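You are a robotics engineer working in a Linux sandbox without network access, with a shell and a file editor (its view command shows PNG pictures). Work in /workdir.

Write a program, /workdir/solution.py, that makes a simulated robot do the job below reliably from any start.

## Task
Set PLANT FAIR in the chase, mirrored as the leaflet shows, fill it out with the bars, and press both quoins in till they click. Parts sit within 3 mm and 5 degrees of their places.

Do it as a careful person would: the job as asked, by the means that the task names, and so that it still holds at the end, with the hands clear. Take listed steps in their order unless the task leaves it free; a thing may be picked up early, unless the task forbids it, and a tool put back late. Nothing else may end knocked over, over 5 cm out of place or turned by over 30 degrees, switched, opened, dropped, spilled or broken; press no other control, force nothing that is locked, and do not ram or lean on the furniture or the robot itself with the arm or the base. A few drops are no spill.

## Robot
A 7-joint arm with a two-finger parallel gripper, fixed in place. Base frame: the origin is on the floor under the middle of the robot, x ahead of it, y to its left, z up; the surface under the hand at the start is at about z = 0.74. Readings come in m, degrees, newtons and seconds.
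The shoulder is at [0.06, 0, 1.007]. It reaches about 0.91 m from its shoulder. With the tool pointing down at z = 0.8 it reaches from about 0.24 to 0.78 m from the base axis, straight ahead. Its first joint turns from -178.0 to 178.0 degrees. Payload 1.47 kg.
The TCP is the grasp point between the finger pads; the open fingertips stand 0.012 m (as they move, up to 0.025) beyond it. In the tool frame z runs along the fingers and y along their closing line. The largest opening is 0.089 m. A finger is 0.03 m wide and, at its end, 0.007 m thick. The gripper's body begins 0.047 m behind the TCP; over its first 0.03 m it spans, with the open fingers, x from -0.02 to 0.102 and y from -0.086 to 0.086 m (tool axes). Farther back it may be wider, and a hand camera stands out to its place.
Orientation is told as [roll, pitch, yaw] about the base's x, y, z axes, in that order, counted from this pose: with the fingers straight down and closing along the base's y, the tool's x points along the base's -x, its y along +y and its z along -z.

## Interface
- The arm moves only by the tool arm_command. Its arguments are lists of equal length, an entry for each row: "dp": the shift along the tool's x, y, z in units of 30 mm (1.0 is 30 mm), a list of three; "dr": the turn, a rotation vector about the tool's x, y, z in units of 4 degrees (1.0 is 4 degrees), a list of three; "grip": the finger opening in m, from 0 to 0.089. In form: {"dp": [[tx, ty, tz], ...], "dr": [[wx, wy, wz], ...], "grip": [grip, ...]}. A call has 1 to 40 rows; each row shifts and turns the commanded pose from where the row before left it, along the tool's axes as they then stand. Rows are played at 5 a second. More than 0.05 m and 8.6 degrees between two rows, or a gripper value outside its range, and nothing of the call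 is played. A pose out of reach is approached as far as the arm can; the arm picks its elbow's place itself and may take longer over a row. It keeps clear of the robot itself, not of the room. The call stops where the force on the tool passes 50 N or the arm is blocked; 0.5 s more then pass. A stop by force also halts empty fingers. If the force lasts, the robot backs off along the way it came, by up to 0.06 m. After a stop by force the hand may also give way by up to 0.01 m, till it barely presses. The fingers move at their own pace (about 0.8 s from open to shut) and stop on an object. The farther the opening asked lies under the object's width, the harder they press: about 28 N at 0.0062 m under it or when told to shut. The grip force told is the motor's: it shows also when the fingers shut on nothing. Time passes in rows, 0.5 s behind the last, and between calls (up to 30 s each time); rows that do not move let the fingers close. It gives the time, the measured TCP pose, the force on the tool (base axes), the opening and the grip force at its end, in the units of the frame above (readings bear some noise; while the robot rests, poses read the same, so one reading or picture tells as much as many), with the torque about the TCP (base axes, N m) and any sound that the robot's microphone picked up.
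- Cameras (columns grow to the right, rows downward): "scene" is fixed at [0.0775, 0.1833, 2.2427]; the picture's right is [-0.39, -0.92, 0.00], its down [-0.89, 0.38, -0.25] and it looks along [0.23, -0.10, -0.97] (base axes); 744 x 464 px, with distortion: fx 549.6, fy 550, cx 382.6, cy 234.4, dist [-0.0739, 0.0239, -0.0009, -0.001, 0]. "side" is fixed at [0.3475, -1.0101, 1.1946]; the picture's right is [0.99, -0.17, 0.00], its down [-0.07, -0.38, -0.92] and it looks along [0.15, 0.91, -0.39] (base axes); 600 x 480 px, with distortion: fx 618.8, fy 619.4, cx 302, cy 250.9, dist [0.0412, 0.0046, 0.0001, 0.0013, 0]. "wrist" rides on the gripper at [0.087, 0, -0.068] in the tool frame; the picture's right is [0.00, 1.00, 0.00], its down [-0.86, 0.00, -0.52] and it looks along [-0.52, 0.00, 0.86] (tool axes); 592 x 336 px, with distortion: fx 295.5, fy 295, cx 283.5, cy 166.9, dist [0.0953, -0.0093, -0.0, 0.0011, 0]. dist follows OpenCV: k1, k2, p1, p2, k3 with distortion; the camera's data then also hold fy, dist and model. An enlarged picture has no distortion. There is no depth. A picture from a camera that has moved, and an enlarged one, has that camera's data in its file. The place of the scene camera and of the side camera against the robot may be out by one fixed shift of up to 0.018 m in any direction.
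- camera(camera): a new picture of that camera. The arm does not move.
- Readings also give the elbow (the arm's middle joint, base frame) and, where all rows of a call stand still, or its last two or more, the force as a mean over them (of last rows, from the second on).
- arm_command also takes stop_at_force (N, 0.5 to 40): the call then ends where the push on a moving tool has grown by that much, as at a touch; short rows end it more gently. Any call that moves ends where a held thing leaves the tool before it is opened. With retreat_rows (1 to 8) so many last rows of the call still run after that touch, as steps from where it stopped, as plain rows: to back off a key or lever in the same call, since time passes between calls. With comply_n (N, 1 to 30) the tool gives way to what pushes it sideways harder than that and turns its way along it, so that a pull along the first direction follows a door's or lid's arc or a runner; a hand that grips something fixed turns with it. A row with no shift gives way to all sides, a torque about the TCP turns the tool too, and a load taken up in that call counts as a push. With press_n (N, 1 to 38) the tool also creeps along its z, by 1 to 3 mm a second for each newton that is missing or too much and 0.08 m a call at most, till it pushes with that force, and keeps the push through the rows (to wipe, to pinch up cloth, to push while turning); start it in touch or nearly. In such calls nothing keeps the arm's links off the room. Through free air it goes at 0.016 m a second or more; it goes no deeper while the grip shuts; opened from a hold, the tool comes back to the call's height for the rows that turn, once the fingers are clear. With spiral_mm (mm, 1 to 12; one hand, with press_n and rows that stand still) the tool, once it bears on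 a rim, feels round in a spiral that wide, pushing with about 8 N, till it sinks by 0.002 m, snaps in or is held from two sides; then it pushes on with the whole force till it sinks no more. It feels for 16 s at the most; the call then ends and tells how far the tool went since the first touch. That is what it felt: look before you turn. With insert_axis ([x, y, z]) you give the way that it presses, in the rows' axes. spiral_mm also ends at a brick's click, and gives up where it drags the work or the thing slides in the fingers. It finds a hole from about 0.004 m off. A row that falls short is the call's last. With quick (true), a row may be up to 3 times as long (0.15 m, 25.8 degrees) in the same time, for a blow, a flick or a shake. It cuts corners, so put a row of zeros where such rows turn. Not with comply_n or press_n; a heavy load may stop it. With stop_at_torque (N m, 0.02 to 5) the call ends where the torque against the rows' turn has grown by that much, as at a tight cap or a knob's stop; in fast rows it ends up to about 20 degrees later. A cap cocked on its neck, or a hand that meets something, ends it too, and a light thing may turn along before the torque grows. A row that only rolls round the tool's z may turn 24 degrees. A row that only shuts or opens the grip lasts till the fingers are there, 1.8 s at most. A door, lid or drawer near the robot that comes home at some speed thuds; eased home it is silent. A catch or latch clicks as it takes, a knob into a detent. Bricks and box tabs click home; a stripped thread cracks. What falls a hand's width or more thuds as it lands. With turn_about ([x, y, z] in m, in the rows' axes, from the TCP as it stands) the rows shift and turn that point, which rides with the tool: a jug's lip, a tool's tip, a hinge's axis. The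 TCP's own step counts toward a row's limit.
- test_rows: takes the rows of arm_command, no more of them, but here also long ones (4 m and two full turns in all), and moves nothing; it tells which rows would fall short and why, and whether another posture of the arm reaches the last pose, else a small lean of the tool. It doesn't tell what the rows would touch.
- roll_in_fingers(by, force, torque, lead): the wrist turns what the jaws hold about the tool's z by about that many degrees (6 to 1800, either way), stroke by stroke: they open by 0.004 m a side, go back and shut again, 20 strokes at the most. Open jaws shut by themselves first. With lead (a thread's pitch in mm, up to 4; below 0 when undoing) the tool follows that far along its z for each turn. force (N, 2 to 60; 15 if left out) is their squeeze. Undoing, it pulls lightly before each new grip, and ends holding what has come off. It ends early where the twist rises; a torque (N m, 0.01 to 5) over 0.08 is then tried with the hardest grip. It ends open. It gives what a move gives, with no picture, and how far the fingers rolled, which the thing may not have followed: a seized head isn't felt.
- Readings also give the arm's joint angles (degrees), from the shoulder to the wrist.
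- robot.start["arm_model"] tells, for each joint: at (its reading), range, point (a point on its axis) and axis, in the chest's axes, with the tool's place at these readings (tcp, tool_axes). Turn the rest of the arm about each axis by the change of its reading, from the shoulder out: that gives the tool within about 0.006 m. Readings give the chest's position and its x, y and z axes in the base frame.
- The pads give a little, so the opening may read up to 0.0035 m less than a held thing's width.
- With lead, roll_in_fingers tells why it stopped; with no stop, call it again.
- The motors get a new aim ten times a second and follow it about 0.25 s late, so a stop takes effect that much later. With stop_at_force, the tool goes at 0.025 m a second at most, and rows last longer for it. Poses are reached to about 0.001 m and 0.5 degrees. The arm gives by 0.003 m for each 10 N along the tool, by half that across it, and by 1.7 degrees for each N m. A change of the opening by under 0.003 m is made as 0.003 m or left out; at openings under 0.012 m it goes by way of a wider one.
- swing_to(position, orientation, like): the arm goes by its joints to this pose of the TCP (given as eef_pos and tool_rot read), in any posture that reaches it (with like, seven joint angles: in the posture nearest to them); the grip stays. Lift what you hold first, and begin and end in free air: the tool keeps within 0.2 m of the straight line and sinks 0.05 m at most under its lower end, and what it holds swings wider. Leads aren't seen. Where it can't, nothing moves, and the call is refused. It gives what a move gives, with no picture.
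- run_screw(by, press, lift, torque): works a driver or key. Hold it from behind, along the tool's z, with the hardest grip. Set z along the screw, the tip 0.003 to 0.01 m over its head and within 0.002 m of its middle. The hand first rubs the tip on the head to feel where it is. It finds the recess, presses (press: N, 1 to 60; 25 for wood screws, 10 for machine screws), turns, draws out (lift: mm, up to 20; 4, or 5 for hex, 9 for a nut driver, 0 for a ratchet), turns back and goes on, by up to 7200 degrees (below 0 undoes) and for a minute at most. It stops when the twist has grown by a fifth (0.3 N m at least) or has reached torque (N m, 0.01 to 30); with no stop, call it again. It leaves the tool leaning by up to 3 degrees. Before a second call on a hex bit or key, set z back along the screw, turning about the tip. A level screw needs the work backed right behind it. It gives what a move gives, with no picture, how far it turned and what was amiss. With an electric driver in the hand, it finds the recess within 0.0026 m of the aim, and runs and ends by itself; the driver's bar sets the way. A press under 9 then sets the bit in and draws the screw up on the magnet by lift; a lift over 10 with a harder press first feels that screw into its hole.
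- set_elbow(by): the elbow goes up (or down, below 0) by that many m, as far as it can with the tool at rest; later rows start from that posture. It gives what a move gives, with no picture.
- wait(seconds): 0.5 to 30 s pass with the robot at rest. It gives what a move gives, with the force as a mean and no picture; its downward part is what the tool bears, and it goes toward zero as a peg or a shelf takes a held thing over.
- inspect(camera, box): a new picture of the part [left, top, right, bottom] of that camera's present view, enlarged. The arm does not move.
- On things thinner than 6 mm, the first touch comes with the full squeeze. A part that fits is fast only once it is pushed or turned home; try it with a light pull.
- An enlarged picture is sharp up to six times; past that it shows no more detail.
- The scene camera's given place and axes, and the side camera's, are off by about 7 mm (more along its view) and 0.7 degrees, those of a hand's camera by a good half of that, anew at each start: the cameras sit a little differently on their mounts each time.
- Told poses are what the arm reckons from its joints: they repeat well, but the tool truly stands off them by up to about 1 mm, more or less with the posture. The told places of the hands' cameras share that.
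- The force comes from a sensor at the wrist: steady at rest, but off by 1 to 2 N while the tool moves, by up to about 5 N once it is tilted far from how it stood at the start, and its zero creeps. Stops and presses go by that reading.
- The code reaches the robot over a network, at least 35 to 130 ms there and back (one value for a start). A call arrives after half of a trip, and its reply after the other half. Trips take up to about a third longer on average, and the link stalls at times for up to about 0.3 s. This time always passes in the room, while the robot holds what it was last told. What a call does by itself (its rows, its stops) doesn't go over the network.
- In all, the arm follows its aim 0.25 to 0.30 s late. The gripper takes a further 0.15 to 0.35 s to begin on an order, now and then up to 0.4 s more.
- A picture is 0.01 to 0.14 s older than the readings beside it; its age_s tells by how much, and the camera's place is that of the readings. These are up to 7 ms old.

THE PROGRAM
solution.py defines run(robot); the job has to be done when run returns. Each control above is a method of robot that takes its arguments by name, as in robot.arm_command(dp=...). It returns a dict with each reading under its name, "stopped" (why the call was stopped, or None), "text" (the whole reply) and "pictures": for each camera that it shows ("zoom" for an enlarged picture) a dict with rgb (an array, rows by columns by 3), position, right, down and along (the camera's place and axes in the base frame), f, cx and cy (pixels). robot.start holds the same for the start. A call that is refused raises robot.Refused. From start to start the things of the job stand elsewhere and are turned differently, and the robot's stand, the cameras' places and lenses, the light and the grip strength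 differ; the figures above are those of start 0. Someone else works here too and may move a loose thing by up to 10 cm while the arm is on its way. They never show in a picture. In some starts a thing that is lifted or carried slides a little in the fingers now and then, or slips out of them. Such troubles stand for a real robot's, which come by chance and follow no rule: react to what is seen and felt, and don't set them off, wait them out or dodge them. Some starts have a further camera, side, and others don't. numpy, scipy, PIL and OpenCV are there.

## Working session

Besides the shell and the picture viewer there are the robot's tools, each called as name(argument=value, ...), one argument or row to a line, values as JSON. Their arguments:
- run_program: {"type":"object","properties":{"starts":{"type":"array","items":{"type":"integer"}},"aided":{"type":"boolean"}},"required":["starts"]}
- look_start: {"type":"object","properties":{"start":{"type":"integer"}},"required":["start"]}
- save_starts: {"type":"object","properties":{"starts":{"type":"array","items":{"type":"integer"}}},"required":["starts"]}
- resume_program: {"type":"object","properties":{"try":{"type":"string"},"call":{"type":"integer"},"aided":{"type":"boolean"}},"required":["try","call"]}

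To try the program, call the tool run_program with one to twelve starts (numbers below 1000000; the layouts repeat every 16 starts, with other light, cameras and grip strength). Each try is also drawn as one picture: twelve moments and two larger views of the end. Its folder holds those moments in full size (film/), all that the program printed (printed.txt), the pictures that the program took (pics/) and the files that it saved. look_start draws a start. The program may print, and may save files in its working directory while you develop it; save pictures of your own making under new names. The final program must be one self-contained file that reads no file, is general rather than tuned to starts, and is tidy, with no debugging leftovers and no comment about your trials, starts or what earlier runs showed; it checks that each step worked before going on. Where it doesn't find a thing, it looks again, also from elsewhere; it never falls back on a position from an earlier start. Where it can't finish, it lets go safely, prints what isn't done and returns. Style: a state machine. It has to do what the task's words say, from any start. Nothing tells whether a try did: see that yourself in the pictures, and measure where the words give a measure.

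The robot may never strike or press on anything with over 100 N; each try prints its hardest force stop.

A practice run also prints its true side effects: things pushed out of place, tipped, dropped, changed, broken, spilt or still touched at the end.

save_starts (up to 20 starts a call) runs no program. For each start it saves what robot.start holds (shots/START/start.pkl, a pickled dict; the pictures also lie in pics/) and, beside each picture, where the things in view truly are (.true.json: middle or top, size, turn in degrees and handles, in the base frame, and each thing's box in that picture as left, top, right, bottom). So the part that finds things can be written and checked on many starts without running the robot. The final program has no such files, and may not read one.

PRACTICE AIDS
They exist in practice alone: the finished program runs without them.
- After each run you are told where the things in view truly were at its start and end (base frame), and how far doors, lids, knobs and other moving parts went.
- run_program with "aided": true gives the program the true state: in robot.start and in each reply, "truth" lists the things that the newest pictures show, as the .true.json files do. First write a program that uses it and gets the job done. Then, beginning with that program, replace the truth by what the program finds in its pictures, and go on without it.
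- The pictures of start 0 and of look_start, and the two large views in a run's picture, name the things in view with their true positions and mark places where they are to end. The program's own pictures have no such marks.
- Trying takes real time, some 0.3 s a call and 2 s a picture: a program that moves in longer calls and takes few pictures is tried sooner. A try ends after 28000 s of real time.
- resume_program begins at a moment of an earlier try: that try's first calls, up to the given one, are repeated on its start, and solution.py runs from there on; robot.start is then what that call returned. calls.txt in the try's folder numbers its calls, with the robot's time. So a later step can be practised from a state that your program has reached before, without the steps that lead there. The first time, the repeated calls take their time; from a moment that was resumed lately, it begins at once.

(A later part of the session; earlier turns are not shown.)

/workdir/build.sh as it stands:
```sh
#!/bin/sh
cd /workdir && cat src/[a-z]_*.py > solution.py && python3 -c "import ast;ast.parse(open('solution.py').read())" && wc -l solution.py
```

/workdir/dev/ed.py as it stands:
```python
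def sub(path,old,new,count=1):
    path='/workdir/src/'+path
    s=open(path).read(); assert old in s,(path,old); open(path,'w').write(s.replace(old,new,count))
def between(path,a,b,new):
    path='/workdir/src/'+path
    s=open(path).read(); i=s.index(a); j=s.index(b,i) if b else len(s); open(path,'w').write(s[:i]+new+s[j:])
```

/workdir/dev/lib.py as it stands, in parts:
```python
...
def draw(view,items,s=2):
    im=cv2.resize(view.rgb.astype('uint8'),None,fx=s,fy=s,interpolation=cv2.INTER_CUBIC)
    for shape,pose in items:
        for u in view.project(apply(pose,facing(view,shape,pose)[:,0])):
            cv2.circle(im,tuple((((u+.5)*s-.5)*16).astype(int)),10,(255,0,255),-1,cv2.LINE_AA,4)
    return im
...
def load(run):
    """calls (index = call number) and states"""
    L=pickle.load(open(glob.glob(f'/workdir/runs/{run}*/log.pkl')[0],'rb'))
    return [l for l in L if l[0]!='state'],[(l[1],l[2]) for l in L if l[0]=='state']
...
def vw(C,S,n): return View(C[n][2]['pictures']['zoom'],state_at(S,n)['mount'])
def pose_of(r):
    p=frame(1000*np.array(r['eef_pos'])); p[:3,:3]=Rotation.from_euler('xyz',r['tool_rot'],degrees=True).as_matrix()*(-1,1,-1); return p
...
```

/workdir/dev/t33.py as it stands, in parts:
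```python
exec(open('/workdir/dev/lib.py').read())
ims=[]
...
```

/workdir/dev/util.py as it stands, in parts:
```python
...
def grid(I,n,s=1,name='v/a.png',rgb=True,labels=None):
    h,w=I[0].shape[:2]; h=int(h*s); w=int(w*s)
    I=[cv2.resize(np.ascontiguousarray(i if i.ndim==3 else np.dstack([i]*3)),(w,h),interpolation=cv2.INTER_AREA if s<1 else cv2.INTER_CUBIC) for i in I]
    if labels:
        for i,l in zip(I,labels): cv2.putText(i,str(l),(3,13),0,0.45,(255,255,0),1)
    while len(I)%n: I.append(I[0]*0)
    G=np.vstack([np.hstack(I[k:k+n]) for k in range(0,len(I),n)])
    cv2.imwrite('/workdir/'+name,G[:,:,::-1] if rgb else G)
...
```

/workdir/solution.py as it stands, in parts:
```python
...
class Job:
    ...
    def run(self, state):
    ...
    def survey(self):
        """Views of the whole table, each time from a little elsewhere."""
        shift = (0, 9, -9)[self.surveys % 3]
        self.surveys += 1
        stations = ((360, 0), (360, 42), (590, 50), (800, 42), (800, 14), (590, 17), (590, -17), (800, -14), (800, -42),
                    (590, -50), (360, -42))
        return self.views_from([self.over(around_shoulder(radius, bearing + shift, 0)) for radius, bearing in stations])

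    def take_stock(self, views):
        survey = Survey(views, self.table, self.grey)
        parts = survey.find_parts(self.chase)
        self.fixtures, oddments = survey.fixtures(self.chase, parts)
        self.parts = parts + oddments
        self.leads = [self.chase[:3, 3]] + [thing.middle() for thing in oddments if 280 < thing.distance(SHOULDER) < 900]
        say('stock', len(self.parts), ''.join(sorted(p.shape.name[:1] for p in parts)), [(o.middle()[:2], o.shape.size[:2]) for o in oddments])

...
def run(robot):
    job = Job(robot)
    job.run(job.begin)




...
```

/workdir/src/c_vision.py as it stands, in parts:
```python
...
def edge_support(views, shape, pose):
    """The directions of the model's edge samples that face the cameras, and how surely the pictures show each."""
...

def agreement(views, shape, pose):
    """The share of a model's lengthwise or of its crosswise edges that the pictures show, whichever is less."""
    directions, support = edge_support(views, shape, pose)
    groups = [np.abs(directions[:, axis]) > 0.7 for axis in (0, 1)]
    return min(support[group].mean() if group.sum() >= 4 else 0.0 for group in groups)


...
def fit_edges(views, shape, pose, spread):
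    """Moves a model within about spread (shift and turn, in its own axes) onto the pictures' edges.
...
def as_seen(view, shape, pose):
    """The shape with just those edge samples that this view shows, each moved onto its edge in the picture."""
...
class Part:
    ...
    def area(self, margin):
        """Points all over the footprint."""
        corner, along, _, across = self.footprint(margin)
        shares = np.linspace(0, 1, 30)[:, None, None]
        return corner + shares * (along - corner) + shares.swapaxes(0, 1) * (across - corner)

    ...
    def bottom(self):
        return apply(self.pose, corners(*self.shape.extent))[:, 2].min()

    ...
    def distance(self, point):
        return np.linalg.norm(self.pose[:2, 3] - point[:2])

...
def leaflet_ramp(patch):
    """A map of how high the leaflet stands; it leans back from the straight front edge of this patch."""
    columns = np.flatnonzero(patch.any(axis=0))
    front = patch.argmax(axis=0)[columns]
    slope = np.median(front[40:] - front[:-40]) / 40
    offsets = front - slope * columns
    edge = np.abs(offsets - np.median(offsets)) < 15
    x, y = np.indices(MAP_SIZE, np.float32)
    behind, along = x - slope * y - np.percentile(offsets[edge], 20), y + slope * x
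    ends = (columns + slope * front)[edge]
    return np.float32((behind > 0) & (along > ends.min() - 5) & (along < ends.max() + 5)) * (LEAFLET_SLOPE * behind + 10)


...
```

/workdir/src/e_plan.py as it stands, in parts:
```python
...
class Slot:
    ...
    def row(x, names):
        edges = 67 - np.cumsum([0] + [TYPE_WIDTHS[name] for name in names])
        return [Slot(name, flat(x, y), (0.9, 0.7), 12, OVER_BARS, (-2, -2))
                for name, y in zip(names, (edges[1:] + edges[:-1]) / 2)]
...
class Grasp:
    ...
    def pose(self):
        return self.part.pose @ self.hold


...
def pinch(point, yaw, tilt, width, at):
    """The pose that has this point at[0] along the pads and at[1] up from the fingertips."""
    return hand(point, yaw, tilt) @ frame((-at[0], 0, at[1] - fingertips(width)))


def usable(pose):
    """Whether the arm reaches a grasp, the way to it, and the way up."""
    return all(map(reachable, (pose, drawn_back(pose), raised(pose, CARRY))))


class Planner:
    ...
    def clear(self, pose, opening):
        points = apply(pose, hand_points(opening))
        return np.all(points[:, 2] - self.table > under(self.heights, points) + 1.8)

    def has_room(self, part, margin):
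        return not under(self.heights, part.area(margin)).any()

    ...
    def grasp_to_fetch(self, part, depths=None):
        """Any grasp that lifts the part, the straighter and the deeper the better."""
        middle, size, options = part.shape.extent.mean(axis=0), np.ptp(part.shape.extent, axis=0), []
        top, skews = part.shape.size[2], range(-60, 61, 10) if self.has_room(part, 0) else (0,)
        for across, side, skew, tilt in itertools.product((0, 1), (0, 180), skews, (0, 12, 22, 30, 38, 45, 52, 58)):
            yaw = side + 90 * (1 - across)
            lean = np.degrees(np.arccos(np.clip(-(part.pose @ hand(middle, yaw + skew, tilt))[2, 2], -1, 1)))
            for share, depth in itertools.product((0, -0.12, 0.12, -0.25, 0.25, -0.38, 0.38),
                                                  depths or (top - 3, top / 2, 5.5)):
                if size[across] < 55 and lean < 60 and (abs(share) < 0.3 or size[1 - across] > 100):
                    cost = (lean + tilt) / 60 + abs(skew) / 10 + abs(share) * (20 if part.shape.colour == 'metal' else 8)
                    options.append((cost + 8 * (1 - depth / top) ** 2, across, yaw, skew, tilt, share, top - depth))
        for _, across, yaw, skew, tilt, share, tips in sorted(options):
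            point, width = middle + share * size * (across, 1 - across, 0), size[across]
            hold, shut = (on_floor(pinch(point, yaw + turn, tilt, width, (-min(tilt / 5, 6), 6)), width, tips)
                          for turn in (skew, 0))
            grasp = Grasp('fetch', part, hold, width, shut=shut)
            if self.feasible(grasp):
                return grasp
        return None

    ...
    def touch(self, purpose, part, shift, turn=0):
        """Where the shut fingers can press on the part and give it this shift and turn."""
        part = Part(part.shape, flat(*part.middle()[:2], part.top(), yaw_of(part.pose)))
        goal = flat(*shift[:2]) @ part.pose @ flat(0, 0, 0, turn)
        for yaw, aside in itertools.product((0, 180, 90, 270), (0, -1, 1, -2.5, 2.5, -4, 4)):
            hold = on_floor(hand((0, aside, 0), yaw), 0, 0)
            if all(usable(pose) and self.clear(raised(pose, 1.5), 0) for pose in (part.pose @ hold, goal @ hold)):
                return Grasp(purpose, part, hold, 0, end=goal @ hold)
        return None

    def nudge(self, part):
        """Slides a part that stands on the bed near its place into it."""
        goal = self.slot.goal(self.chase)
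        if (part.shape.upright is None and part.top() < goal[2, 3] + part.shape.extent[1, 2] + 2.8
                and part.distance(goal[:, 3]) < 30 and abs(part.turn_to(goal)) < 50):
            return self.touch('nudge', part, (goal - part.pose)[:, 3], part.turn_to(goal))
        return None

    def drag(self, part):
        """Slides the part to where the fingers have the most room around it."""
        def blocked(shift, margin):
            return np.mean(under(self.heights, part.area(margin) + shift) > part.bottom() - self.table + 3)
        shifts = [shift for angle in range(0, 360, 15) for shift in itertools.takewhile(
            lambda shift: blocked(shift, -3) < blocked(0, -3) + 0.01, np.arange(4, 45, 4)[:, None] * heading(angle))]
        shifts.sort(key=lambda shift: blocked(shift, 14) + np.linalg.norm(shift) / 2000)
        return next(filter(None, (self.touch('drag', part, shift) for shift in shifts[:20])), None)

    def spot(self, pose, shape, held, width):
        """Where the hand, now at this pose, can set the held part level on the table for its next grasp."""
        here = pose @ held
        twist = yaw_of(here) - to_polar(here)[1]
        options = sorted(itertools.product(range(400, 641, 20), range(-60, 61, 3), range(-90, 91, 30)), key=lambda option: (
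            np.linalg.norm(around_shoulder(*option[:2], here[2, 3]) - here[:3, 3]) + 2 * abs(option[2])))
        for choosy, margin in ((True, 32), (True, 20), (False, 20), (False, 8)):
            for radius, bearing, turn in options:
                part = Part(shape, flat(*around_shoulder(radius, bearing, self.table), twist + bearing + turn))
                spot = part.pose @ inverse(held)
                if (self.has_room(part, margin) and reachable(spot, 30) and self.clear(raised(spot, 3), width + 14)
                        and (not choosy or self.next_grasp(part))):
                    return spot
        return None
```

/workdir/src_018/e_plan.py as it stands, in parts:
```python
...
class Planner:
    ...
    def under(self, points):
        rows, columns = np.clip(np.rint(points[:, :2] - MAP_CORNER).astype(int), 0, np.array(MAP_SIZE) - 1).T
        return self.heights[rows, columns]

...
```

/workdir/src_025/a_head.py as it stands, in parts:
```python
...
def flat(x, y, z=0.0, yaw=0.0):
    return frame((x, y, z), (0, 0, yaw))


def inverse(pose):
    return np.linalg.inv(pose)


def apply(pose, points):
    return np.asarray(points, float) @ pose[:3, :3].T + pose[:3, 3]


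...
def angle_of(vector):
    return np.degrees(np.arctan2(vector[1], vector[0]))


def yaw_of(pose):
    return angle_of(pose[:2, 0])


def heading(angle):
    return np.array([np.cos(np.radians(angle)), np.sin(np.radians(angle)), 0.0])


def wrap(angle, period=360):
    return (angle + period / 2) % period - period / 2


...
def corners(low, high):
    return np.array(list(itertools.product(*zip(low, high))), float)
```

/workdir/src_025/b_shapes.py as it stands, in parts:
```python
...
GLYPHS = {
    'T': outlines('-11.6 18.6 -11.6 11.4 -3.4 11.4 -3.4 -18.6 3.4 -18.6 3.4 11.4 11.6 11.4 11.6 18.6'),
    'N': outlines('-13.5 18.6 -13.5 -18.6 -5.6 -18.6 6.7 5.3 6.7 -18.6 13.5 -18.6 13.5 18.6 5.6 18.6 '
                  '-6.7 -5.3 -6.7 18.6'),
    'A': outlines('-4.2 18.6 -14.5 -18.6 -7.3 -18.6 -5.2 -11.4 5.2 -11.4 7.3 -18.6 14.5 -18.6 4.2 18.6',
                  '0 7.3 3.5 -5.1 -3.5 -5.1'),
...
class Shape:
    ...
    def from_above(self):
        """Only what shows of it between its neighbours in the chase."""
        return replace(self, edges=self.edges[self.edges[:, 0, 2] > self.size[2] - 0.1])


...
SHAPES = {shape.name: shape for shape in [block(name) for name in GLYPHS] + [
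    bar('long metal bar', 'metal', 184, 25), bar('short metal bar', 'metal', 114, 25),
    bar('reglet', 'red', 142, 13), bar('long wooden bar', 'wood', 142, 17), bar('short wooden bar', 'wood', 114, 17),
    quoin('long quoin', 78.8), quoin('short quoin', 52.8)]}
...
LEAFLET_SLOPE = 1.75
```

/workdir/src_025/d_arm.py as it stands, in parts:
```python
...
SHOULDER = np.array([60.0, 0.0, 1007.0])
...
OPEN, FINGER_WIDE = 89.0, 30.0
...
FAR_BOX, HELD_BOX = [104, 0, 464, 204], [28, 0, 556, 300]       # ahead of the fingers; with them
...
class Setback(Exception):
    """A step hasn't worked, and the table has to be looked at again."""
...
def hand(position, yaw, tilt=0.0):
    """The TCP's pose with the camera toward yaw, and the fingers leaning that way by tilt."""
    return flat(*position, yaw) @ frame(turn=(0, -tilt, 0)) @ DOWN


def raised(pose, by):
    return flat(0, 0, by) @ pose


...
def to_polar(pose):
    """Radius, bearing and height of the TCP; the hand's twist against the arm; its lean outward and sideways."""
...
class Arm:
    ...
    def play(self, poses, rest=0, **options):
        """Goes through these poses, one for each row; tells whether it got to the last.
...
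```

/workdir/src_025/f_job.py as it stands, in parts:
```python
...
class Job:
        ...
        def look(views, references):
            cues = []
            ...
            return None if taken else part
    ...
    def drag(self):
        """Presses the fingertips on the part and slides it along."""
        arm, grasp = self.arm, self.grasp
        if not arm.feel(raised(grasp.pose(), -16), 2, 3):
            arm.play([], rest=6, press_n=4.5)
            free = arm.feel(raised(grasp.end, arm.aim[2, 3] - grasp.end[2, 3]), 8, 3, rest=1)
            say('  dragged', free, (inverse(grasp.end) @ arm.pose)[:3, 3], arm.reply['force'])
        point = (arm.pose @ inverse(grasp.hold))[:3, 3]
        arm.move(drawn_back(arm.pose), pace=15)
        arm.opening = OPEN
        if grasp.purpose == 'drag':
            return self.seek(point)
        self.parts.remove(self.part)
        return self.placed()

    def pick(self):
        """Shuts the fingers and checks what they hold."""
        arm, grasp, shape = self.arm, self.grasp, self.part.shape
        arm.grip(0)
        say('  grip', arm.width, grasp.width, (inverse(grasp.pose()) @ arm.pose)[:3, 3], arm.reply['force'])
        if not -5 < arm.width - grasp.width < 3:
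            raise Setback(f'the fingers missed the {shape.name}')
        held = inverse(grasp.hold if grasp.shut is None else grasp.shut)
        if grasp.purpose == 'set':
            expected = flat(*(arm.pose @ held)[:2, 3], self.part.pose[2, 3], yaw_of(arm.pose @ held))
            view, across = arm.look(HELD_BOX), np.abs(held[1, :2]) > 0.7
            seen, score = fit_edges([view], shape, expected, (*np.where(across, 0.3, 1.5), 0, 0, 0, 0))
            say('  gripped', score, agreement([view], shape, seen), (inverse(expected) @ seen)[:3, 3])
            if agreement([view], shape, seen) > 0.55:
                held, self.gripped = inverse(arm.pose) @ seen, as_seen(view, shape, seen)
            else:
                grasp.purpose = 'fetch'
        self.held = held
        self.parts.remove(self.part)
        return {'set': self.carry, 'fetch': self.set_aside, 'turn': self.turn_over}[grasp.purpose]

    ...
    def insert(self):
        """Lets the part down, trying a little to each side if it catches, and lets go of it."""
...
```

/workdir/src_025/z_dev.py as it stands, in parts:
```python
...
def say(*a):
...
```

```bash
cd /workdir && cat > dev/t32.py <<'EOF'
exec(open('/workdir/dev/lib.py').read())
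R={};D={};ims=[]
for d in sorted(glob.glob('/workdir/runs/02[45]_start*')):
    C,S=load(d.split('/')[-1])
    for k,(name,st) in enumerate(S):
        if name=='pick' and st['grasp'][0]=='set' and C[st['call']+2][0]=='inspect':
            _,nm,up,pp,hold=st['grasp']; shape=SHAPES[nm]; tops=shape.from_above(); v=vw(C,S,st['call']+2); P=pose_of(C[st['call']+1][2]); held=inverse(hold)
            e=P@held; e=flat(*e[:2,3],pp[2,3],yaw_of(e)); across=np.abs(held[1,:2])>0.7; row=[]
            for off in (0,8,-8,20):
                seen,score=fit_edges([v],shape,e@flat(*(off*~across)),(*np.where(across,0.3,1.5),0,0,0,0))
                dirs,sup=edge_support([v],tops,seen); g=np.abs(dirs[:,:2]@across)>0.7
                D.setdefault("type" if nm in GLYPHS else nm,[]).append((inverse(e)@seen)[:2,3]@~across) if off==0 else 0; row.append(sup[g].mean() if g.sum()>3 and (off==0 or np.linalg.norm((seen-e)[:3,3])>3) else 0)
                if off==0 and nm not in GLYPHS and (agreement([v],shape,seen)<0.6 or abs((inverse(e)@seen)[:2,3]@~across)>1.2):
                    print(d[-8:],nm,round(agreement([v],shape,seen),2),round(row[0],2),(inverse(e)@seen)[:2,3]); ims.append(draw(v,[(shape,seen)],2)[:420,300:900])
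            R.setdefault('type' if nm in GLYPHS else nm,[]).append(row)
for k,v in R.items(): v=np.array(v); print(k,len(v),'true',np.sort(v[:,0])[:4],'decoy',np.sort(v[:,1:].ravel())[-4:],np.mean(D[k]).round(2),np.std(D[k]).round(2))
grid(ims[:6],3,0.8)
EOF
python3 dev/t32.py
```

```text
_start12 long metal bar 0.54 0.97 [-0.64  0.21]
_start14 reglet 0.58 0.95 [ 0.51 -0.06]
_start15 reglet 0.38 0.66 [ 0.32 -0.19]
_start15 reglet 0.4 0.69 [-0.63 -0.54]
long metal bar 10 true [0.87 0.94 0.95 0.95] decoy [0.01 0.02 0.02 0.17] -0.17 0.63
short metal bar 8 true [0.97 0.97 0.97 0.98] decoy [0.67 0.69 0.81 0.82] -0.07 0.45
type 99 true [0.69 0.71 0.73 0.74] decoy [0.72 0.73 0.74 0.77] 0.09 0.57
reglet 10 true [0.66 0.69 0.95 0.95] decoy [0.39 0.42 0.95 0.96] -0.01 0.47
long wooden bar 6 true [0.95 0.95 0.96 0.96] decoy [0.32 0.85 0.92 0.93] -0.3 0.78
short wooden bar 6 true [0.96 0.96 0.97 0.98] decoy [0.97 0.98 0.98 0.99] 0.18 0.56
long quoin 6 true [0.77 0.86 0.87 0.9 ] decoy [0.47 0.49 0.49 0.58] -0.5 0.31
short quoin 5 true [0.85 0.88 0.9  0.91] decoy [0.54 0.58 0.63 0.72] -0.03 0.51
```

View /workdir/v/a.png

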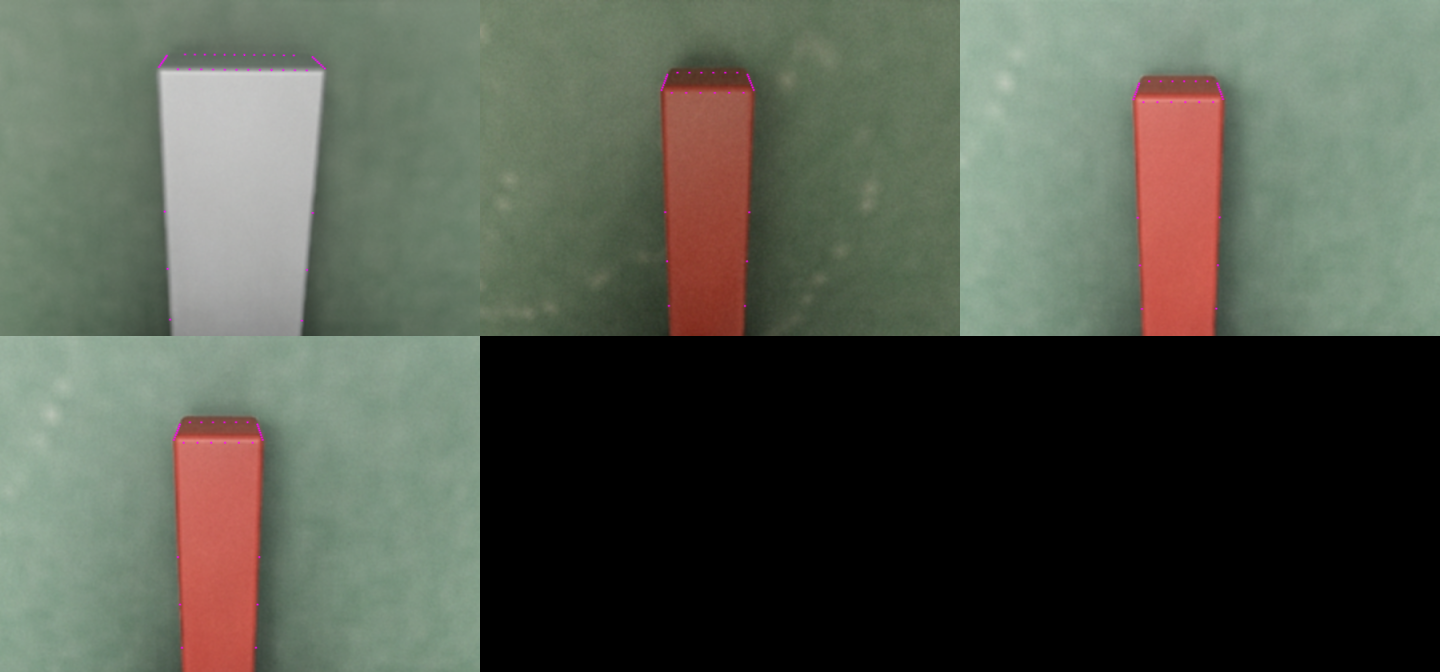

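```bash
cd /workdir && cat > /tmp/e2.py <<'EOF'
import sys; sys.path.insert(0,'/workdir/dev')
from ed import *
sub('c_vision.py','def agreement(views, shape, pose):','def agreement(views, shape, pose, axes=(0, 1)):')
sub('c_vision.py','> 0.7 for axis in (0, 1)]','> 0.7 for axis in axes]')
sub('c_vision.py','''    return np.float32((behind > 0) & (along > ends.min() - 5) & (along < ends.max() + 5)) * (LEAFLET_SLOPE * behind + 10)''',
'''    inside = (behind > 0) & (along > ends.min() - 5) & (along < ends.max() + 5)
    return np.float32(inside * (LEAFLET_SLOPE * behind + 10))''')
between('f_job.py','''        if not -5 < arm.width - grasp.width < 3:''','''        self.held = held
''','''        widest = np.ptp(apply(inverse(grasp.hold), corners(*shape.extent))[:, 1])
        if not grasp.width - 5 < arm.width < widest + 3:
            raise Setback(f'the fingers missed the {shape.name}')
        squared = grasp.shut is not None and arm.width < grasp.width + 1.5
        held = inverse(grasp.shut if squared else grasp.hold)
        if grasp.purpose == 'set':
            expected = flat(*(arm.pose @ held)[:2, 3], self.part.pose[2, 3], yaw_of(arm.pose @ held))
            view, across = arm.look(HELD_BOX), np.abs(held[1, :2]) > 0.7
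            seen = fit_edges([view], shape, expected, (*np.where(across, 0.3, 1.5), 0, 0, 0, 0))[0]
            say('  gripped', agreement([view], shape.from_above(), seen, np.flatnonzero(across)), (inverse(expected) @ seen)[:3, 3])
            if agreement([view], shape.from_above(), seen, np.flatnonzero(across)) > 0.55:
                held, self.gripped = inverse(arm.pose) @ seen, as_seen(view, shape, seen)
            else:
                grasp.purpose = 'fetch'
''')
EOF
python3 /tmp/e2.py && ./build.sh
```

```text
1687 solution.py
```

run_program(
  starts=[28,37,38,31],
  aided=true,
)

```text
start 28: the program ran to its end; ended at 933 s after 607 calls; force stops 0; side effects: none; picture: runs/026_start28/film.png
truly, at the start (base frame, m): long metal bar middle [0.705, -0.304, 0.749], turned -175.0 degrees; short metal bar middle [0.74, -0.188, 0.749], turned -32.0 degrees; red reglet middle [0.539, -0.149, 0.749], turned -40.0 degrees; short wooden bar middle [0.411, 0.088, 0.749], turned 90.0 degrees; long wooden bar middle [0.45, -0.295, 0.749], turned -47.0 degrees; wood type t block middle [0.492, 0.364, 0.752], turned -162.0 degrees; wood type n block middle [0.71, 0.468, 0.752], turned -146.0 degrees; wood type a block middle [0.838, 0.388, 0.752], turned -43.0 degrees; wood type l block middle [0.628, 0.372, 0.752], turned 7.0 degrees; wood type p block middle [0.383, 0.241, 0.752], turned 97.0 degrees; flower ornament middle [0.358, 0.486, 0.752], turned -73.0 degrees; wood type r block middle [0.548, 0.284, 0.752], turned 117.0 degrees; wood type i block middle [0.541, 0.378, 0.752], turned -7.0 degrees; wood type a block middle [0.705, 0.378, 0.752], turned 142.0 degrees; wood type f block middle [0.592, 0.457, 0.752], turned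 -44.0 degrees; flower ornament middle [0.719, 0.544, 0.752], turned 165.0 degrees
truly, at the end (base frame, m): long metal bar middle [0.663, 0.09, 0.757], turned -90.0 degrees; short metal bar middle [0.593, 0.17, 0.757], turned 0.0 degrees; red reglet middle [0.602, 0.086, 0.757], turned -90.0 degrees; short wooden bar middle [0.411, 0.088, 0.749], turned 90.0 degrees; long wooden bar middle [0.45, -0.295, 0.749], turned -47.0 degrees; wood type t block middle [0.629, 0.144, 0.76], turned -90.0 degrees; wood type n block middle [0.629, 0.115, 0.76], turned -90.0 degrees; wood type a block middle [0.869, 0.393, 0.752], turned -50.0 degrees; wood type l block middle [0.629, 0.054, 0.76], turned -90.0 degrees; wood type p block middle [0.629, 0.028, 0.76], turned -90.0 degrees; flower ornament middle [0.574, 0.147, 0.76], turned -90.0 degrees; wood type r block middle [0.574, 0.122, 0.76], turned -90.0 degrees; wood type i block middle [0.574, 0.1, 0.76], turned -90.0 degrees; wood type a block middle [0.629, 0.083, 0.76], turned -90.0 degrees; wood type f block middle [0.592, 0.457, 0.752], turned -44.0 degrees; flower ornament middle [0.719, 0.544, 0.752], turned 165.0 degrees
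Setback: the fingers missed the N
Setback: the fingers missed the A
Not done: A, F, flower, long wooden bar, short wooden bar, long quoin, short quoin

start 37: the program ran to its end; ended at 1262 s after 673 calls; force stops 0; side effects: none; picture: runs/026_start37/film.png
truly, at the start (base frame, m): long metal bar middle [0.667, -0.382, 0.749], turned -5.0 degrees; short metal bar middle [0.53, -0.27, 0.749], turned 71.0 degrees; red reglet middle [0.471, -0.169, 0.749], turned -6.0 degrees; short wooden bar middle [0.71, -0.23, 0.749], turned 105.0 degrees; long wooden bar middle [0.653, -0.322, 0.749], turned -173.0 degrees; wood type t block middle [0.557, 0.19, 0.752], turned -61.0 degrees; wood type n block middle [0.857, 0.303, 0.752], turned 156.0 degrees; wood type a block middle [0.524, 0.448, 0.752], turned 174.0 degrees; wood type l block middle [0.838, 0.212, 0.752], turned 86.0 degrees; wood type p block middle [0.481, 0.375, 0.752], turned 130.0 degrees; flower ornament middle [0.629, 0.366, 0.752], turned -17.0 degrees; wood type r block middle [0.661, 0.242, 0.752], turned -83.0 degrees; wood type i block middle [0.401, 0.063, 0.752], turned -155.0 degrees; wood type a block middle [0.459, -0.103, 0.752], turned -171.0 degrees; wood type f block middle [0.478, 0.187, 0.752], turned 173.0 degrees; flower ornament middle [0.826, 0.37, 0.752], turned -39.0 degrees
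truly, at the end (base frame, m): long metal bar middle [0.663, -0.01, 0.757], turned 90.0 degrees; short metal bar middle [0.592, 0.07, 0.757], turned 180.0 degrees; red reglet middle [0.602, -0.014, 0.757], turned 90.0 degrees; short wooden bar middle [0.592, -0.094, 0.757], turned -180.0 degrees; long wooden bar middle [0.544, -0.013, 0.757], turned -90.0 degrees; wood type t block middle [0.629, 0.044, 0.76], turned -90.0 degrees; wood type n block middle [0.629, 0.015, 0.76], turned 90.0 degrees; wood type a block middle [0.574, -0.023, 0.76], turned -90.0 degrees; wood type l block middle [0.629, -0.045, 0.76], turned -90.0 degrees; wood type p block middle [0.629, -0.071, 0.76], turned -90.0 degrees; flower ornament middle [0.574, 0.047, 0.76], turned -90.0 degrees; wood type r block middle [0.574, 0.022, 0.76], turned -90.0 degrees; wood type i block middle [0.574, 0.001, 0.76], turned -90.0 degrees; wood type a block middle [0.629, -0.017, 0.76], turned -90.0 degrees; wood type f block middle [0.574, -0.051, 0.76], turned -90.0 degrees; flower ornament middle [0.574, -0.074, 0.76], turned -90.0 degrees
Setback: a part has slipped out of the fingers
The forme is set and both quoins have clicked.

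start 38: the program ran to its end; ended at 1065 s after 619 calls; force stops 0; side effects: none; picture: runs/026_start38/film.png
truly, at the start (base frame, m): long metal bar middle [0.757, -0.436, 0.749], turned -162.0 degrees; short metal bar middle [0.622, -0.248, 0.749], turned -169.0 degrees; red reglet middle [0.523, -0.533, 0.749], turned 174.0 degrees; short wooden bar middle [0.461, -0.26, 0.749], turned -13.0 degrees; long wooden bar middle [0.488, -0.336, 0.749], turned -23.0 degrees; wood type t block middle [0.78, 0.281, 0.752], turned 7.0 degrees; wood type n block middle [0.753, 0.134, 0.752], turned 157.0 degrees; wood type a block middle [0.564, 0.434, 0.752], turned -23.0 degrees; wood type l block middle [0.514, 0.245, 0.752], turned 92.0 degrees; wood type p block middle [0.697, 0.349, 0.752], turned -61.0 degrees; flower ornament middle [0.416, -0.007, 0.752], turned -94.0 degrees; wood type r block middle [0.464, 0.149, 0.752], turned -80.0 degrees; wood type i block middle [0.508, 0.335, 0.752], turned -151.0 degrees; wood type a block middle [0.544, 0.164, 0.752], turned -45.0 degrees; wood type f block middle [0.39, 0.312, 0.752], turned -57.0 degrees; flower ornament middle [0.76, 0.221, 0.752], turned -117.0 degrees
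truly, at the end (base frame, m): long metal bar middle [0.663, -0.061, 0.757], turned -90.0 degrees; short metal bar middle [0.592, 0.02, 0.757], turned 180.0 degrees; red reglet middle [0.602, -0.064, 0.757], turned -90.0 degrees; short wooden bar middle [0.593, -0.143, 0.757], turned 0.0 degrees; long wooden bar middle [0.544, -0.064, 0.757], turned 90.0 degrees; wood type t block middle [0.629, -0.006, 0.76], turned -90.0 degrees; wood type n block middle [0.629, -0.035, 0.76], turned 90.0 degrees; wood type a block middle [0.574, -0.073, 0.76], turned -90.0 degrees; wood type l block middle [0.629, -0.095, 0.76], turned -90.0 degrees; wood type p block middle [0.629, -0.12, 0.76], turned -90.0 degrees; flower ornament middle [0.574, -0.003, 0.76], turned -90.0 degrees; wood type r block middle [0.574, -0.028, 0.76], turned -90.0 degrees; wood type i block middle [0.574, -0.049, 0.76], turned 90.0 degrees; wood type a block middle [0.629, -0.067, 0.76], turned -90.0 degrees; wood type f block middle [0.574, -0.101, 0.76], turned -90.0 degrees; flower ornament middle [0.574, -0.124, 0.76], turned -90.0 degrees
The forme is set and both quoins have clicked.

start 31: the program ran to its end; ended at 1090 s after 635 calls; force stops 0; side effects: none; picture: runs/026_start31/film.png
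truly, at the start (base frame, m): long metal bar middle [0.566, -0.339, 0.749], turned -142.0 degrees; short metal bar middle [0.568, -0.186, 0.749], turned -178.0 degrees; red reglet middle [0.83, -0.344, 0.749], turned -121.0 degrees; short wooden bar middle [0.695, -0.202, 0.749], turned -73.0 degrees; long wooden bar middle [0.41, -0.006, 0.749], turned 31.0 degrees; wood type t block middle [0.798, 0.412, 0.752], turned 77.0 degrees; wood type n block middle [0.387, 0.135, 0.752], turned -174.0 degrees; wood type a block middle [0.753, 0.281, 0.752], turned 176.0 degrees; wood type l block middle [0.663, 0.287, 0.752], turned 93.0 degrees; wood type p block middle [0.56, 0.262, 0.752], turned -89.0 degrees; flower ornament middle [0.466, 0.285, 0.752], turned -112.0 degrees; wood type r block middle [0.613, 0.381, 0.752], turned 130.0 degrees; wood type i block middle [0.759, 0.014, 0.752], turned 123.0 degrees; wood type a block middle [0.348, 0.199, 0.752], turned 7.0 degrees; wood type f block middle [0.506, 0.535, 0.752], turned 15.0 degrees; flower ornament middle [0.428, 0.405, 0.752], turned 164.0 degrees
truly, at the end (base frame, m): long metal bar middle [0.663, 0.039, 0.757], turned -90.0 degrees; short metal bar middle [0.592, 0.12, 0.757], turned 180.0 degrees; red reglet middle [0.602, 0.037, 0.757], turned -90.0 degrees; short wooden bar middle [0.593, -0.044, 0.757], turned 0.0 degrees; long wooden bar middle [0.544, 0.036, 0.757], turned 90.0 degrees; wood type t block middle [0.629, 0.094, 0.76], turned -90.0 degrees; wood type n block middle [0.629, 0.065, 0.76], turned 90.0 degrees; wood type a block middle [0.574, 0.027, 0.76], turned -90.0 degrees; wood type l block middle [0.629, 0.005, 0.76], turned -90.0 degrees; wood type p block middle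 [0.629, -0.021, 0.76], turned -90.0 degrees; flower ornament middle [0.574, 0.097, 0.76], turned -90.0 degrees; wood type r block middle [0.574, 0.072, 0.76], turned -90.0 degrees; wood type i block middle [0.574, 0.051, 0.76], turned 90.0 degrees; wood type a block middle [0.629, 0.033, 0.76], turned -90.0 degrees; wood type f block middle [0.574, -0.001, 0.76], turned -90.0 degrees; flower ornament middle [0.574, -0.025, 0.76], turned 90.0 degrees
The forme is set and both quoins have clicked.
```

```bash
cd /workdir && grep -n "SETBACK" -B9 -A8 runs/026_start28/trace.txt | cut -c1-170; grep -h "fetch\|  grip " runs/026_start*/trace.txt | grep -A1 fetch | grep -B1 "  grip " | grep -v "^--" | paste - - | cut -c1-200
```

```text
47-  held [0.81 0.83 0.83] 0 [ 0.49 -0.05  0.2 ] [0. 0. 0.] 41.9
48-  down True 5.91 [-1.61 -1.37  6.2 ] [-0.  -0.2 -0.2] [-0.2, 0.4, 0.0]
49-  at [0.59 0.67 6.5 ] [-0.1  0.1 -0. ] [-3.0, 0.1, 0.0] False
50-# choose call 133 t 214.4
51-N fetch [798.11  35.73 770.97  -2.94  21.97  -1.13] 53.6 6.87
52-  seen 0.71 [ 0.34 -0.02  0.  ] 0.86
53-# choose call 137 t 221.5
54-N fetch [798.07  35.7  770.97  -2.05  21.99  -0.79] 53.6 6.87
55-  grip 0.0 41.6 [-0.4  -0.02  0.02] [-0.2, 0.8, 0.3]
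56:SETBACK the fingers missed the N
57-# recover call 140 t 228.8
58-# relocate call 143 t 234.1
59-  locate True [('None', 5.78, 972, 0), ('None', 5.72, 948, 0), ('[-90   0   0]', 3.49, 942, 0)] 0.96
60-  located None [144.   328.54  -8.1 ] 125.13 0.0
61-# choose call 149 t 242.1
62-N fetch [803.46  31.19 770.97   3.95  21.95   1.51] 53.6 6.87
63-  grip 41.9 41.6 [ 0.16 -0.91  0.14] [-0.2, 0.8, 0.4]
64-  aside [597.34  44.98 770.97   3.72  21.95   1.43] [484.51 423.94 740.13] [  0.11  -0.04 138.84]
--
152-  held [0.8  0.81 0.82] 0 [ 0.35 -0.12 -0.35] [-0.  0. -0.] 41.9
153-  down True 5.35 [-1.02 -1.86  5.6 ] [ 0.   0.2 -0.2] [-0.6, 0.3, -0.1]
154-  at [0.43 0.21 5.17] [-0.2 -0.2 -0.2] [-0.4, 0.4, -0.2] False
155-# choose call 366 t 619.0
156-A fetch [855.85  27.36 768.54 -29.85  50.31 -28.87] 67.6 4.44
157-  seen 0.96 [0.06 0.53 0.  ] 0.16
158-# choose call 370 t 627.9
159-A fetch [855.68  27.39 768.54 -29.72  50.37 -28.75] 67.6 4.44
160-  grip 0.0 41.6 [-0.02  0.56 -0.15] [0.2, 0.8, 1.3]
161:SETBACK the fingers missed the A
162-# recover call 373 t 636.8
163-# relocate call 376 t 642.2
164-  locate True [('None', 5.93, 1195, 0), ('None', 4.42, 1221, 0), ('[-90   0   0]', 3.7, 1162, 0)] 0.97
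165-  located None [264.04 303.43  -8.1 ] 40.12 0.0
166-# choose call 382 t 651.5
167-NO GRASP A
168-# search call 382 t 651.5
169-stock 10 AEFfllss [(array([254.5, 724. ]), array([87., 40.])), (array([ 926.41, -390.18]), array([100.69,  36.65]))]
N fetch [798.07  35.7  770.97  -2.05  21.99  -0.79] 53.6 6.87	  grip 0.0 41.6 [-0.4  -0.02  0.02] [-0.2, 0.8, 0.3]
N fetch [803.46  31.19 770.97   3.95  21.95   1.51] 53.6 6.87	  grip 41.9 41.6 [ 0.16 -0.91  0.14] [-0.2, 0.8, 0.4]
A fetch [745.58  30.31 770.45  21.44  11.17   4.39] 44.6 5.58	  grip 32.6 32.6 [-0.69  0.35  0.52] [-0.2, 0.5, 0.3]
A fetch [855.68  27.39 768.54 -29.72  50.37 -28.75] 67.6 4.44	  grip 0.0 41.6 [-0.02  0.56 -0.15] [0.2, 0.8, 1.3]
T fetch [835.64  29.8  768.8  -42.82  42.54 -39.42] 38.6 3.94	  grip 26.9 26.6 [-0.44  0.14 -0.32] [0.1, 0.2, 0.2]
reglet fetch [835.91 -24.4  771.29  33.73  37.42  24.99] 74.6 6.2	  grip 12.8 12.6 [ 0.46 -0.42  0.02] [0.4, 0.3, 0.1]
A fetch [746.55  22.14 769.39 -25.76  10.81  -5.22] 53.6 5.59	  grip 42.3 41.6 [0.15 0.83 0.02] [-0.1, 0.4, -0.5]
long quoin fetch [711.88 -11.83 767.98 102.75   0.     0.  ] 33.0 3.0	  grip 20.7 21.0 [ 0.13 -0.06  0.08] [0.6, 0.1, -0.2]
short quoin fetch [741.73 -18.14 770.55 -15.07  11.59  -3.12] 30.0 5.57	  grip 21.3 21.0 [ 0.1  -0.48 -0.03] [-0.1, 0.3, -0.1]
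N fetch [842.81  21.21 768.49 -35.35  42.41 -30.08] 53.6 5.6	  grip 42.4 41.6 [0.56 0.6  0.54] [0.0, 0.7, 0.1]
N fetch [546.09  -2.03 773.99 -96.94   0.     0.  ] 50.6 3.0	  grip 42.0 41.6 [ 0.12  0.64 -0.11] [0.2, 0.5, 0.0]
L fetch [789.35  15.62 767.95 -19.4   54.71 -19.26] 34.6 3.9	  grip 22.8 22.6 [ 1.25 -0.28  0.39] [-0.2, 0.8, 0.4]
flower fetch [841.03  25.68 770.32  25.5   40.62  19.37] 32.6 6.23	  grip 20.7 20.6 [-0.35  0.34 -0.19] [-0.7, 0.7, 0.0]
long quoin fetch [634.84 -47.83 767.08  89.73   0.     0.  ] 33.0 3.0	  grip 20.7 21.0 [0.21 0.13 0.18] [-0.9, -0.4, -0.4]
short quoin fetch [802.64 -24.78 768.8   35.53  24.41  17.44] 64.8 7.5	  grip 54.0 52.8 [-0.39 -0.64 -0.57] [-0.1, 0.0, -0.5]
long metal bar fetch [813.57 -32.75 769.33  51.25  36.3   45.24] 36.6 3.92	  grip 24.9 24.6 [-0.56  0.23 -0.46] [-0.3, 0.5, 0.4]
T fetch [769.96  21.38 771.17 -14.32  21.32  -5.44] 53.6 6.87	  grip 42.0 41.6 [-0.27 -0.49  0.29] [-0.3, 0.3, 0.0]
P fetch [725.36  28.73 770.92   0.27  12.     0.06] 39.6 5.57	  grip 28.0 27.6 [ 0.02  0.42 -0.59] [0.0, 0.2, 0.4]
flower fetch [732.82  17.42 769.89  46.37   8.28   8.69] 53.6 5.59	  grip 42.3 41.6 [-0.37  0.    0.62] [-0.2, 0.1, 0.2]
short quoin fetch [696.61 -37.45 765.7   42.77   0.     0.  ] 64.8 3.0	  grip 54.0 52.8 [-0.04 -0.15  0.4 ] [-0.4, -0.1, 0.4]
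```

```bash
cd /workdir && cat > dev/t34.py <<'EOF'
exec(open('/workdir/dev/lib.py').read())
for d in sorted(glob.glob('/workdir/runs/02[4-9]_start*')+glob.glob('/workdir/runs/03*_start*')):
    try: C,S=load(d.split('/')[-1])
    except Exception: continue
    for k,(name,st) in enumerate(S):
        if name=='pick' and st['grasp'][0]=='fetch':
            _,nm,up,pp,hold=st['grasp']; tilt=np.degrees(np.arccos(-hold[2,2])); cl=angle_of(hold[:2,1]); skew=wrap(cl,90)
            if abs(skew)>1 or tilt>40: print(d[-11:],nm,up,'tilt %.0f skew %.0f close %.0f'%(tilt,skew,wrap(cl,180)),'w',C[st['call']+1][2]['gripper_width'],S[k+1][0])
EOF
python3 dev/t34.py; cat dev/exp.py
```

```text
024_start10 A None tilt 45 skew 0 close -90 w 0.0327 set_aside
024_start11 long metal bar None tilt 22 skew -10 close 80 w 0.0252 set_aside
024_start11 short metal bar None tilt 45 skew 20 close -70 w 0.0252 set_aside
/024_start8 short wooden bar None tilt 38 skew -30 close -30 w 0.0 recover
/024_start9 N None tilt 45 skew 10 close -80 w 0.0312 set_aside
/024_start9 F None tilt 45 skew 0 close -90 w 0.0239 set_aside
025_start14 L None tilt 45 skew 0 close 0 w 0.0424 set_aside
025_start14 flower None tilt 45 skew -10 close -10 w 0.0452 recover
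025_start14 flower None tilt 45 skew -10 close -10 w 0.0448 recover
025_start14 flower None tilt 45 skew -10 close -10 w 0.0448 recover
025_start14 flower None tilt 45 skew -10 close -10 w 0.0448 recover
025_start14 flower None tilt 45 skew -10 close -10 w 0.0448 recover
025_start14 flower None tilt 45 skew -10 close -10 w 0.0448 recover
025_start14 flower None tilt 45 skew -10 close -10 w 0.0448 recover
025_start14 flower None tilt 45 skew -10 close -10 w 0.0448 recover
025_start14 flower None tilt 45 skew -10 close -10 w 0.0448 recover
025_start14 flower None tilt 45 skew 0 close 0 w 0.042 set_aside
025_start15 T None tilt 45 skew 10 close -80 w 0.0267 set_aside
025_start15 reglet None tilt 45 skew 40 close 40 w 0.0128 set_aside
026_start28 A None tilt 58 skew 40 close 40 w 0.0 recover
026_start31 T None tilt 58 skew 0 close -90 w 0.0269 set_aside
026_start31 reglet None tilt 45 skew 40 close 40 w 0.0128 set_aside
026_start37 N None tilt 52 skew 10 close 10 w 0.0424 set_aside
026_start37 L None tilt 58 skew 0 close -90 w 0.0228 set_aside
026_start37 flower None tilt 45 skew 0 close -90 w 0.0207 set_aside
026_start38 long metal bar None tilt 58 skew 0 close -90 w 0.0249 set_aside
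"""exp.py RUN CALL FILE: writes solution.py that restores the job at CALL and runs FILE's experiment(job)"""
exec(open('/workdir/dev/lib.py').read())
import os
C,S=load(sys.argv[1]); call=int(sys.argv[2]); st=[s for _,s in S if s['call']<=call][-1]
L=lambda a: 'None' if a is None else f'np.array({np.array(a).tolist()})'
tail=f'''
def _run(robot):
    job=Job(robot); job.chase={L(st['chase'])}; job.arm.mount={L(st['mount'])}
    job.grey={L(st['grey'])}; job.table={float(st['table'])}
    for slot,d in zip(job.slots,[{','.join(L(p) for p in st['done'])}]):
        if d is not None: slot.part=Part(SHAPES[slot.name],d)
    experiment(job)
'''+open(sys.argv[3]).read()
os.system('/workdir/build.sh'); open('/workdir/solution.py','a').write(tail)
```

```bash
cd /workdir && cat > /tmp/e3.py <<'EOF'
import sys; sys.path.insert(0,'/workdir/dev')
from ed import *
sub('e_plan.py','''        top, skews = part.shape.size[2], range(-60, 61, 10) if self.has_room(part, 0) else (0,)
''','''        top, most = part.shape.size[2], (20 if size[0] < 80 else 60) * self.has_room(part, 0)
        skews = range(-most, most + 1, 10)
''')
between('e_plan.py','''        for yaw, aside in itertools.product((0, 180, 90, 270)''','''    def nudge(''','''        outward = to_polar(part.pose)[1] - yaw_of(part.pose)
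        holds = [hand((0, aside, 0), yaw) for yaw in (0, 180, 90, 270) for aside in (0, -1, 1, -2.5, 2.5, -4, 4)]
        holds += [pinch((0, 0, 0), outward + twist, tilt, 0, (-FINGER_WIDE / 2, 0))
                  for tilt in (20, 35, 50, 60) for twist in (0, -20, 20, -40, 40) if purpose == 'drag']
        for hold in (on_floor(hold, 0, 0) for hold in holds):
            if all(usable(pose) and self.clear(raised(pose, 1.5), 0) for pose in (part.pose @ hold, goal @ hold)):
                return Grasp(purpose, part, hold, 0, end=goal @ hold)
        return None

''')
between('e_plan.py','''        """Slides the part to where the fingers''','''    def spot(''','''        """Slides the part to where the fingers have the most room around it, and nearer if it lies far off."""
        def blocked(shift, margin):
            return np.mean(under(self.heights, part.area(margin) + shift) > part.bottom() - self.table + 3)

        def cost(shift):
            return blocked(shift, 14) + np.linalg.norm(shift) / 2000 + max(part.distance(SHOULDER - shift), 700) / 300
        shifts = [shift for angle in range(0, 360, 15) for shift in itertools.takewhile(
            lambda shift: blocked(shift, -3) < blocked(0, -3) + 0.01, np.arange(4, 61, 4)[:, None] * heading(angle))]
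        return next(filter(None, (self.touch('drag', part, shift) for shift in sorted(shifts, key=cost)[:20])), None)

''')
sub('f_job.py','''            arm.play([], rest=6, press_n=4.5)
''','''            arm.play([], rest=6, press_n=4.5, insert_axis=(-arm.pose[2, :3]).tolist())
            say('  pressed', (inverse(grasp.pose()) @ arm.pose)[:3, 3], arm.reply['force'])
''')
EOF
python3 /tmp/e3.py; python3 dev/t29.py 0 1 2 3 4 5 6 7 8 9 10 11 12 13 14 15 | sed 's/<roll \[[^>]*>//g' | tr ' ' '\n' | grep -i "drag\|none\|nospot\|s\]\|^[0-9]*$" | tr '\n' ' '; cat dev/resume.py
```

```text
0 1 2 3  4 5 6 7 8 9 10 11 12  A:drag 13 14 15  """resume.py RUN CALL [state] [ndone]: writes solution.py that continues RUN from CALL"""
exec(open('/workdir/dev/lib.py').read())
import os
C,S=load(sys.argv[1]); call=int(sys.argv[2]); st=[s for _,s in S if s['call']<=call][-1]
done=[p is not None for p in st['done']] if 'done' in st else [k<int(sys.argv[4]) for k in range(18)]
tail=f'''
def _run(robot):
    job=Job(robot); job.chase=np.array({st['chase'].tolist()}); job.arm.mount=np.array({st['mount'].tolist()})
    job.grey=np.array({st['grey'].tolist()}); job.table={float(st['table'])}
    for slot,d in zip(job.slots,{done}):
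        if d: slot.part=Part(SHAPES[slot.name],job.chase@slot.place)
    job.run(job.{sys.argv[3] if len(sys.argv)>3 else 'search'})
'''
os.system('/workdir/build.sh'); open('/workdir/solution.py','a').write(tail)
```

```bash
cd /workdir && python3 - <<'EOF'
s=open('dev/resume.py').read()
s=s.replace("    job.run(job.{sys.argv[3] if len(sys.argv)>3 else 'search'})","    job.take_stock(job.survey()); job.run(job.check)")
open('dev/resume.py','w').write(s)
EOF
python3 dev/resume.py 026_start28 366; tail -8 solution.py | cut -c1-120
```

```text
1694 solution.py
        pickle.dump(LOG,open('log.pkl','wb')); open('trace.txt','w').write('\n'.join(LINES)+'\n')

def _run(robot):
    job=Job(robot); job.chase=np.array([[0.9999984941406285, 0.0017354297668700836, 0.0, 604.9651288909116], [-0.0017354
    job.grey=np.array([-0.005569614470005035, -0.01612325757741928]); job.table=740.1
    for slot,d in zip(job.slots,[True, True, True, True, True, True, True, True, True, True, True, False, False, False, 
        if d: slot.part=Part(SHAPES[slot.name],job.chase@slot.place)
    job.take_stock(job.survey()); job.run(job.check)
```

resume_program(
  try="026_start28",
  call=366,
  aided=true,
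)

```text
start 28: the program ran to its end; ended at 1171 s after 312 calls; force stops 0; side effects: none; picture: runs/027_start28/film.png
truly, at the start (base frame, m): long metal bar middle [0.705, -0.304, 0.749], turned -175.0 degrees; short metal bar middle [0.74, -0.188, 0.749], turned -32.0 degrees; red reglet middle [0.539, -0.149, 0.749], turned -40.0 degrees; short wooden bar middle [0.411, 0.088, 0.749], turned 90.0 degrees; long wooden bar middle [0.45, -0.295, 0.749], turned -47.0 degrees; wood type t block middle [0.492, 0.364, 0.752], turned -162.0 degrees; wood type n block middle [0.71, 0.468, 0.752], turned -146.0 degrees; wood type a block middle [0.838, 0.388, 0.752], turned -43.0 degrees; wood type l block middle [0.628, 0.372, 0.752], turned 7.0 degrees; wood type p block middle [0.383, 0.241, 0.752], turned 97.0 degrees; flower ornament middle [0.358, 0.486, 0.752], turned -73.0 degrees; wood type r block middle [0.548, 0.284, 0.752], turned 117.0 degrees; wood type i block middle [0.541, 0.378, 0.752], turned -7.0 degrees; wood type a block middle [0.705, 0.378, 0.752], turned 142.0 degrees; wood type f block middle [0.592, 0.457, 0.752], turned -44.0 degrees; flower ornament middle [0.719, 0.544, 0.752], turned 165.0 degrees
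truly, at the end (base frame, m): long metal bar middle [0.663, 0.09, 0.757], turned -90.0 degrees; short metal bar middle [0.593, 0.17, 0.757], turned 0.0 degrees; red reglet middle [0.602, 0.086, 0.757], turned -90.0 degrees; short wooden bar middle [0.593, 0.006, 0.757], turned 0.0 degrees; long wooden bar middle [0.544, 0.086, 0.757], turned -90.0 degrees; wood type t block middle [0.629, 0.144, 0.76], turned -90.0 degrees; wood type n block middle [0.629, 0.115, 0.76], turned -90.0 degrees; wood type a block middle [0.574, 0.077, 0.76], turned -90.0 degrees; wood type l block middle [0.629, 0.054, 0.76], turned -90.0 degrees; wood type p block middle [0.629, 0.029, 0.76], turned -90.0 degrees; flower ornament middle [0.574, 0.147, 0.76], turned -90.0 degrees; wood type r block middle [0.574, 0.122, 0.76], turned -90.0 degrees; wood type i block middle [0.574, 0.101, 0.76], turned -90.0 degrees; wood type a block middle [0.629, 0.083, 0.76], turned -90.0 degrees; wood type f block middle [0.574, 0.048, 0.76], turned -90.0 degrees; flower ornament middle [0.574, 0.026, 0.76], turned 90.0 degrees
The forme is set and both quoins have clicked.
```

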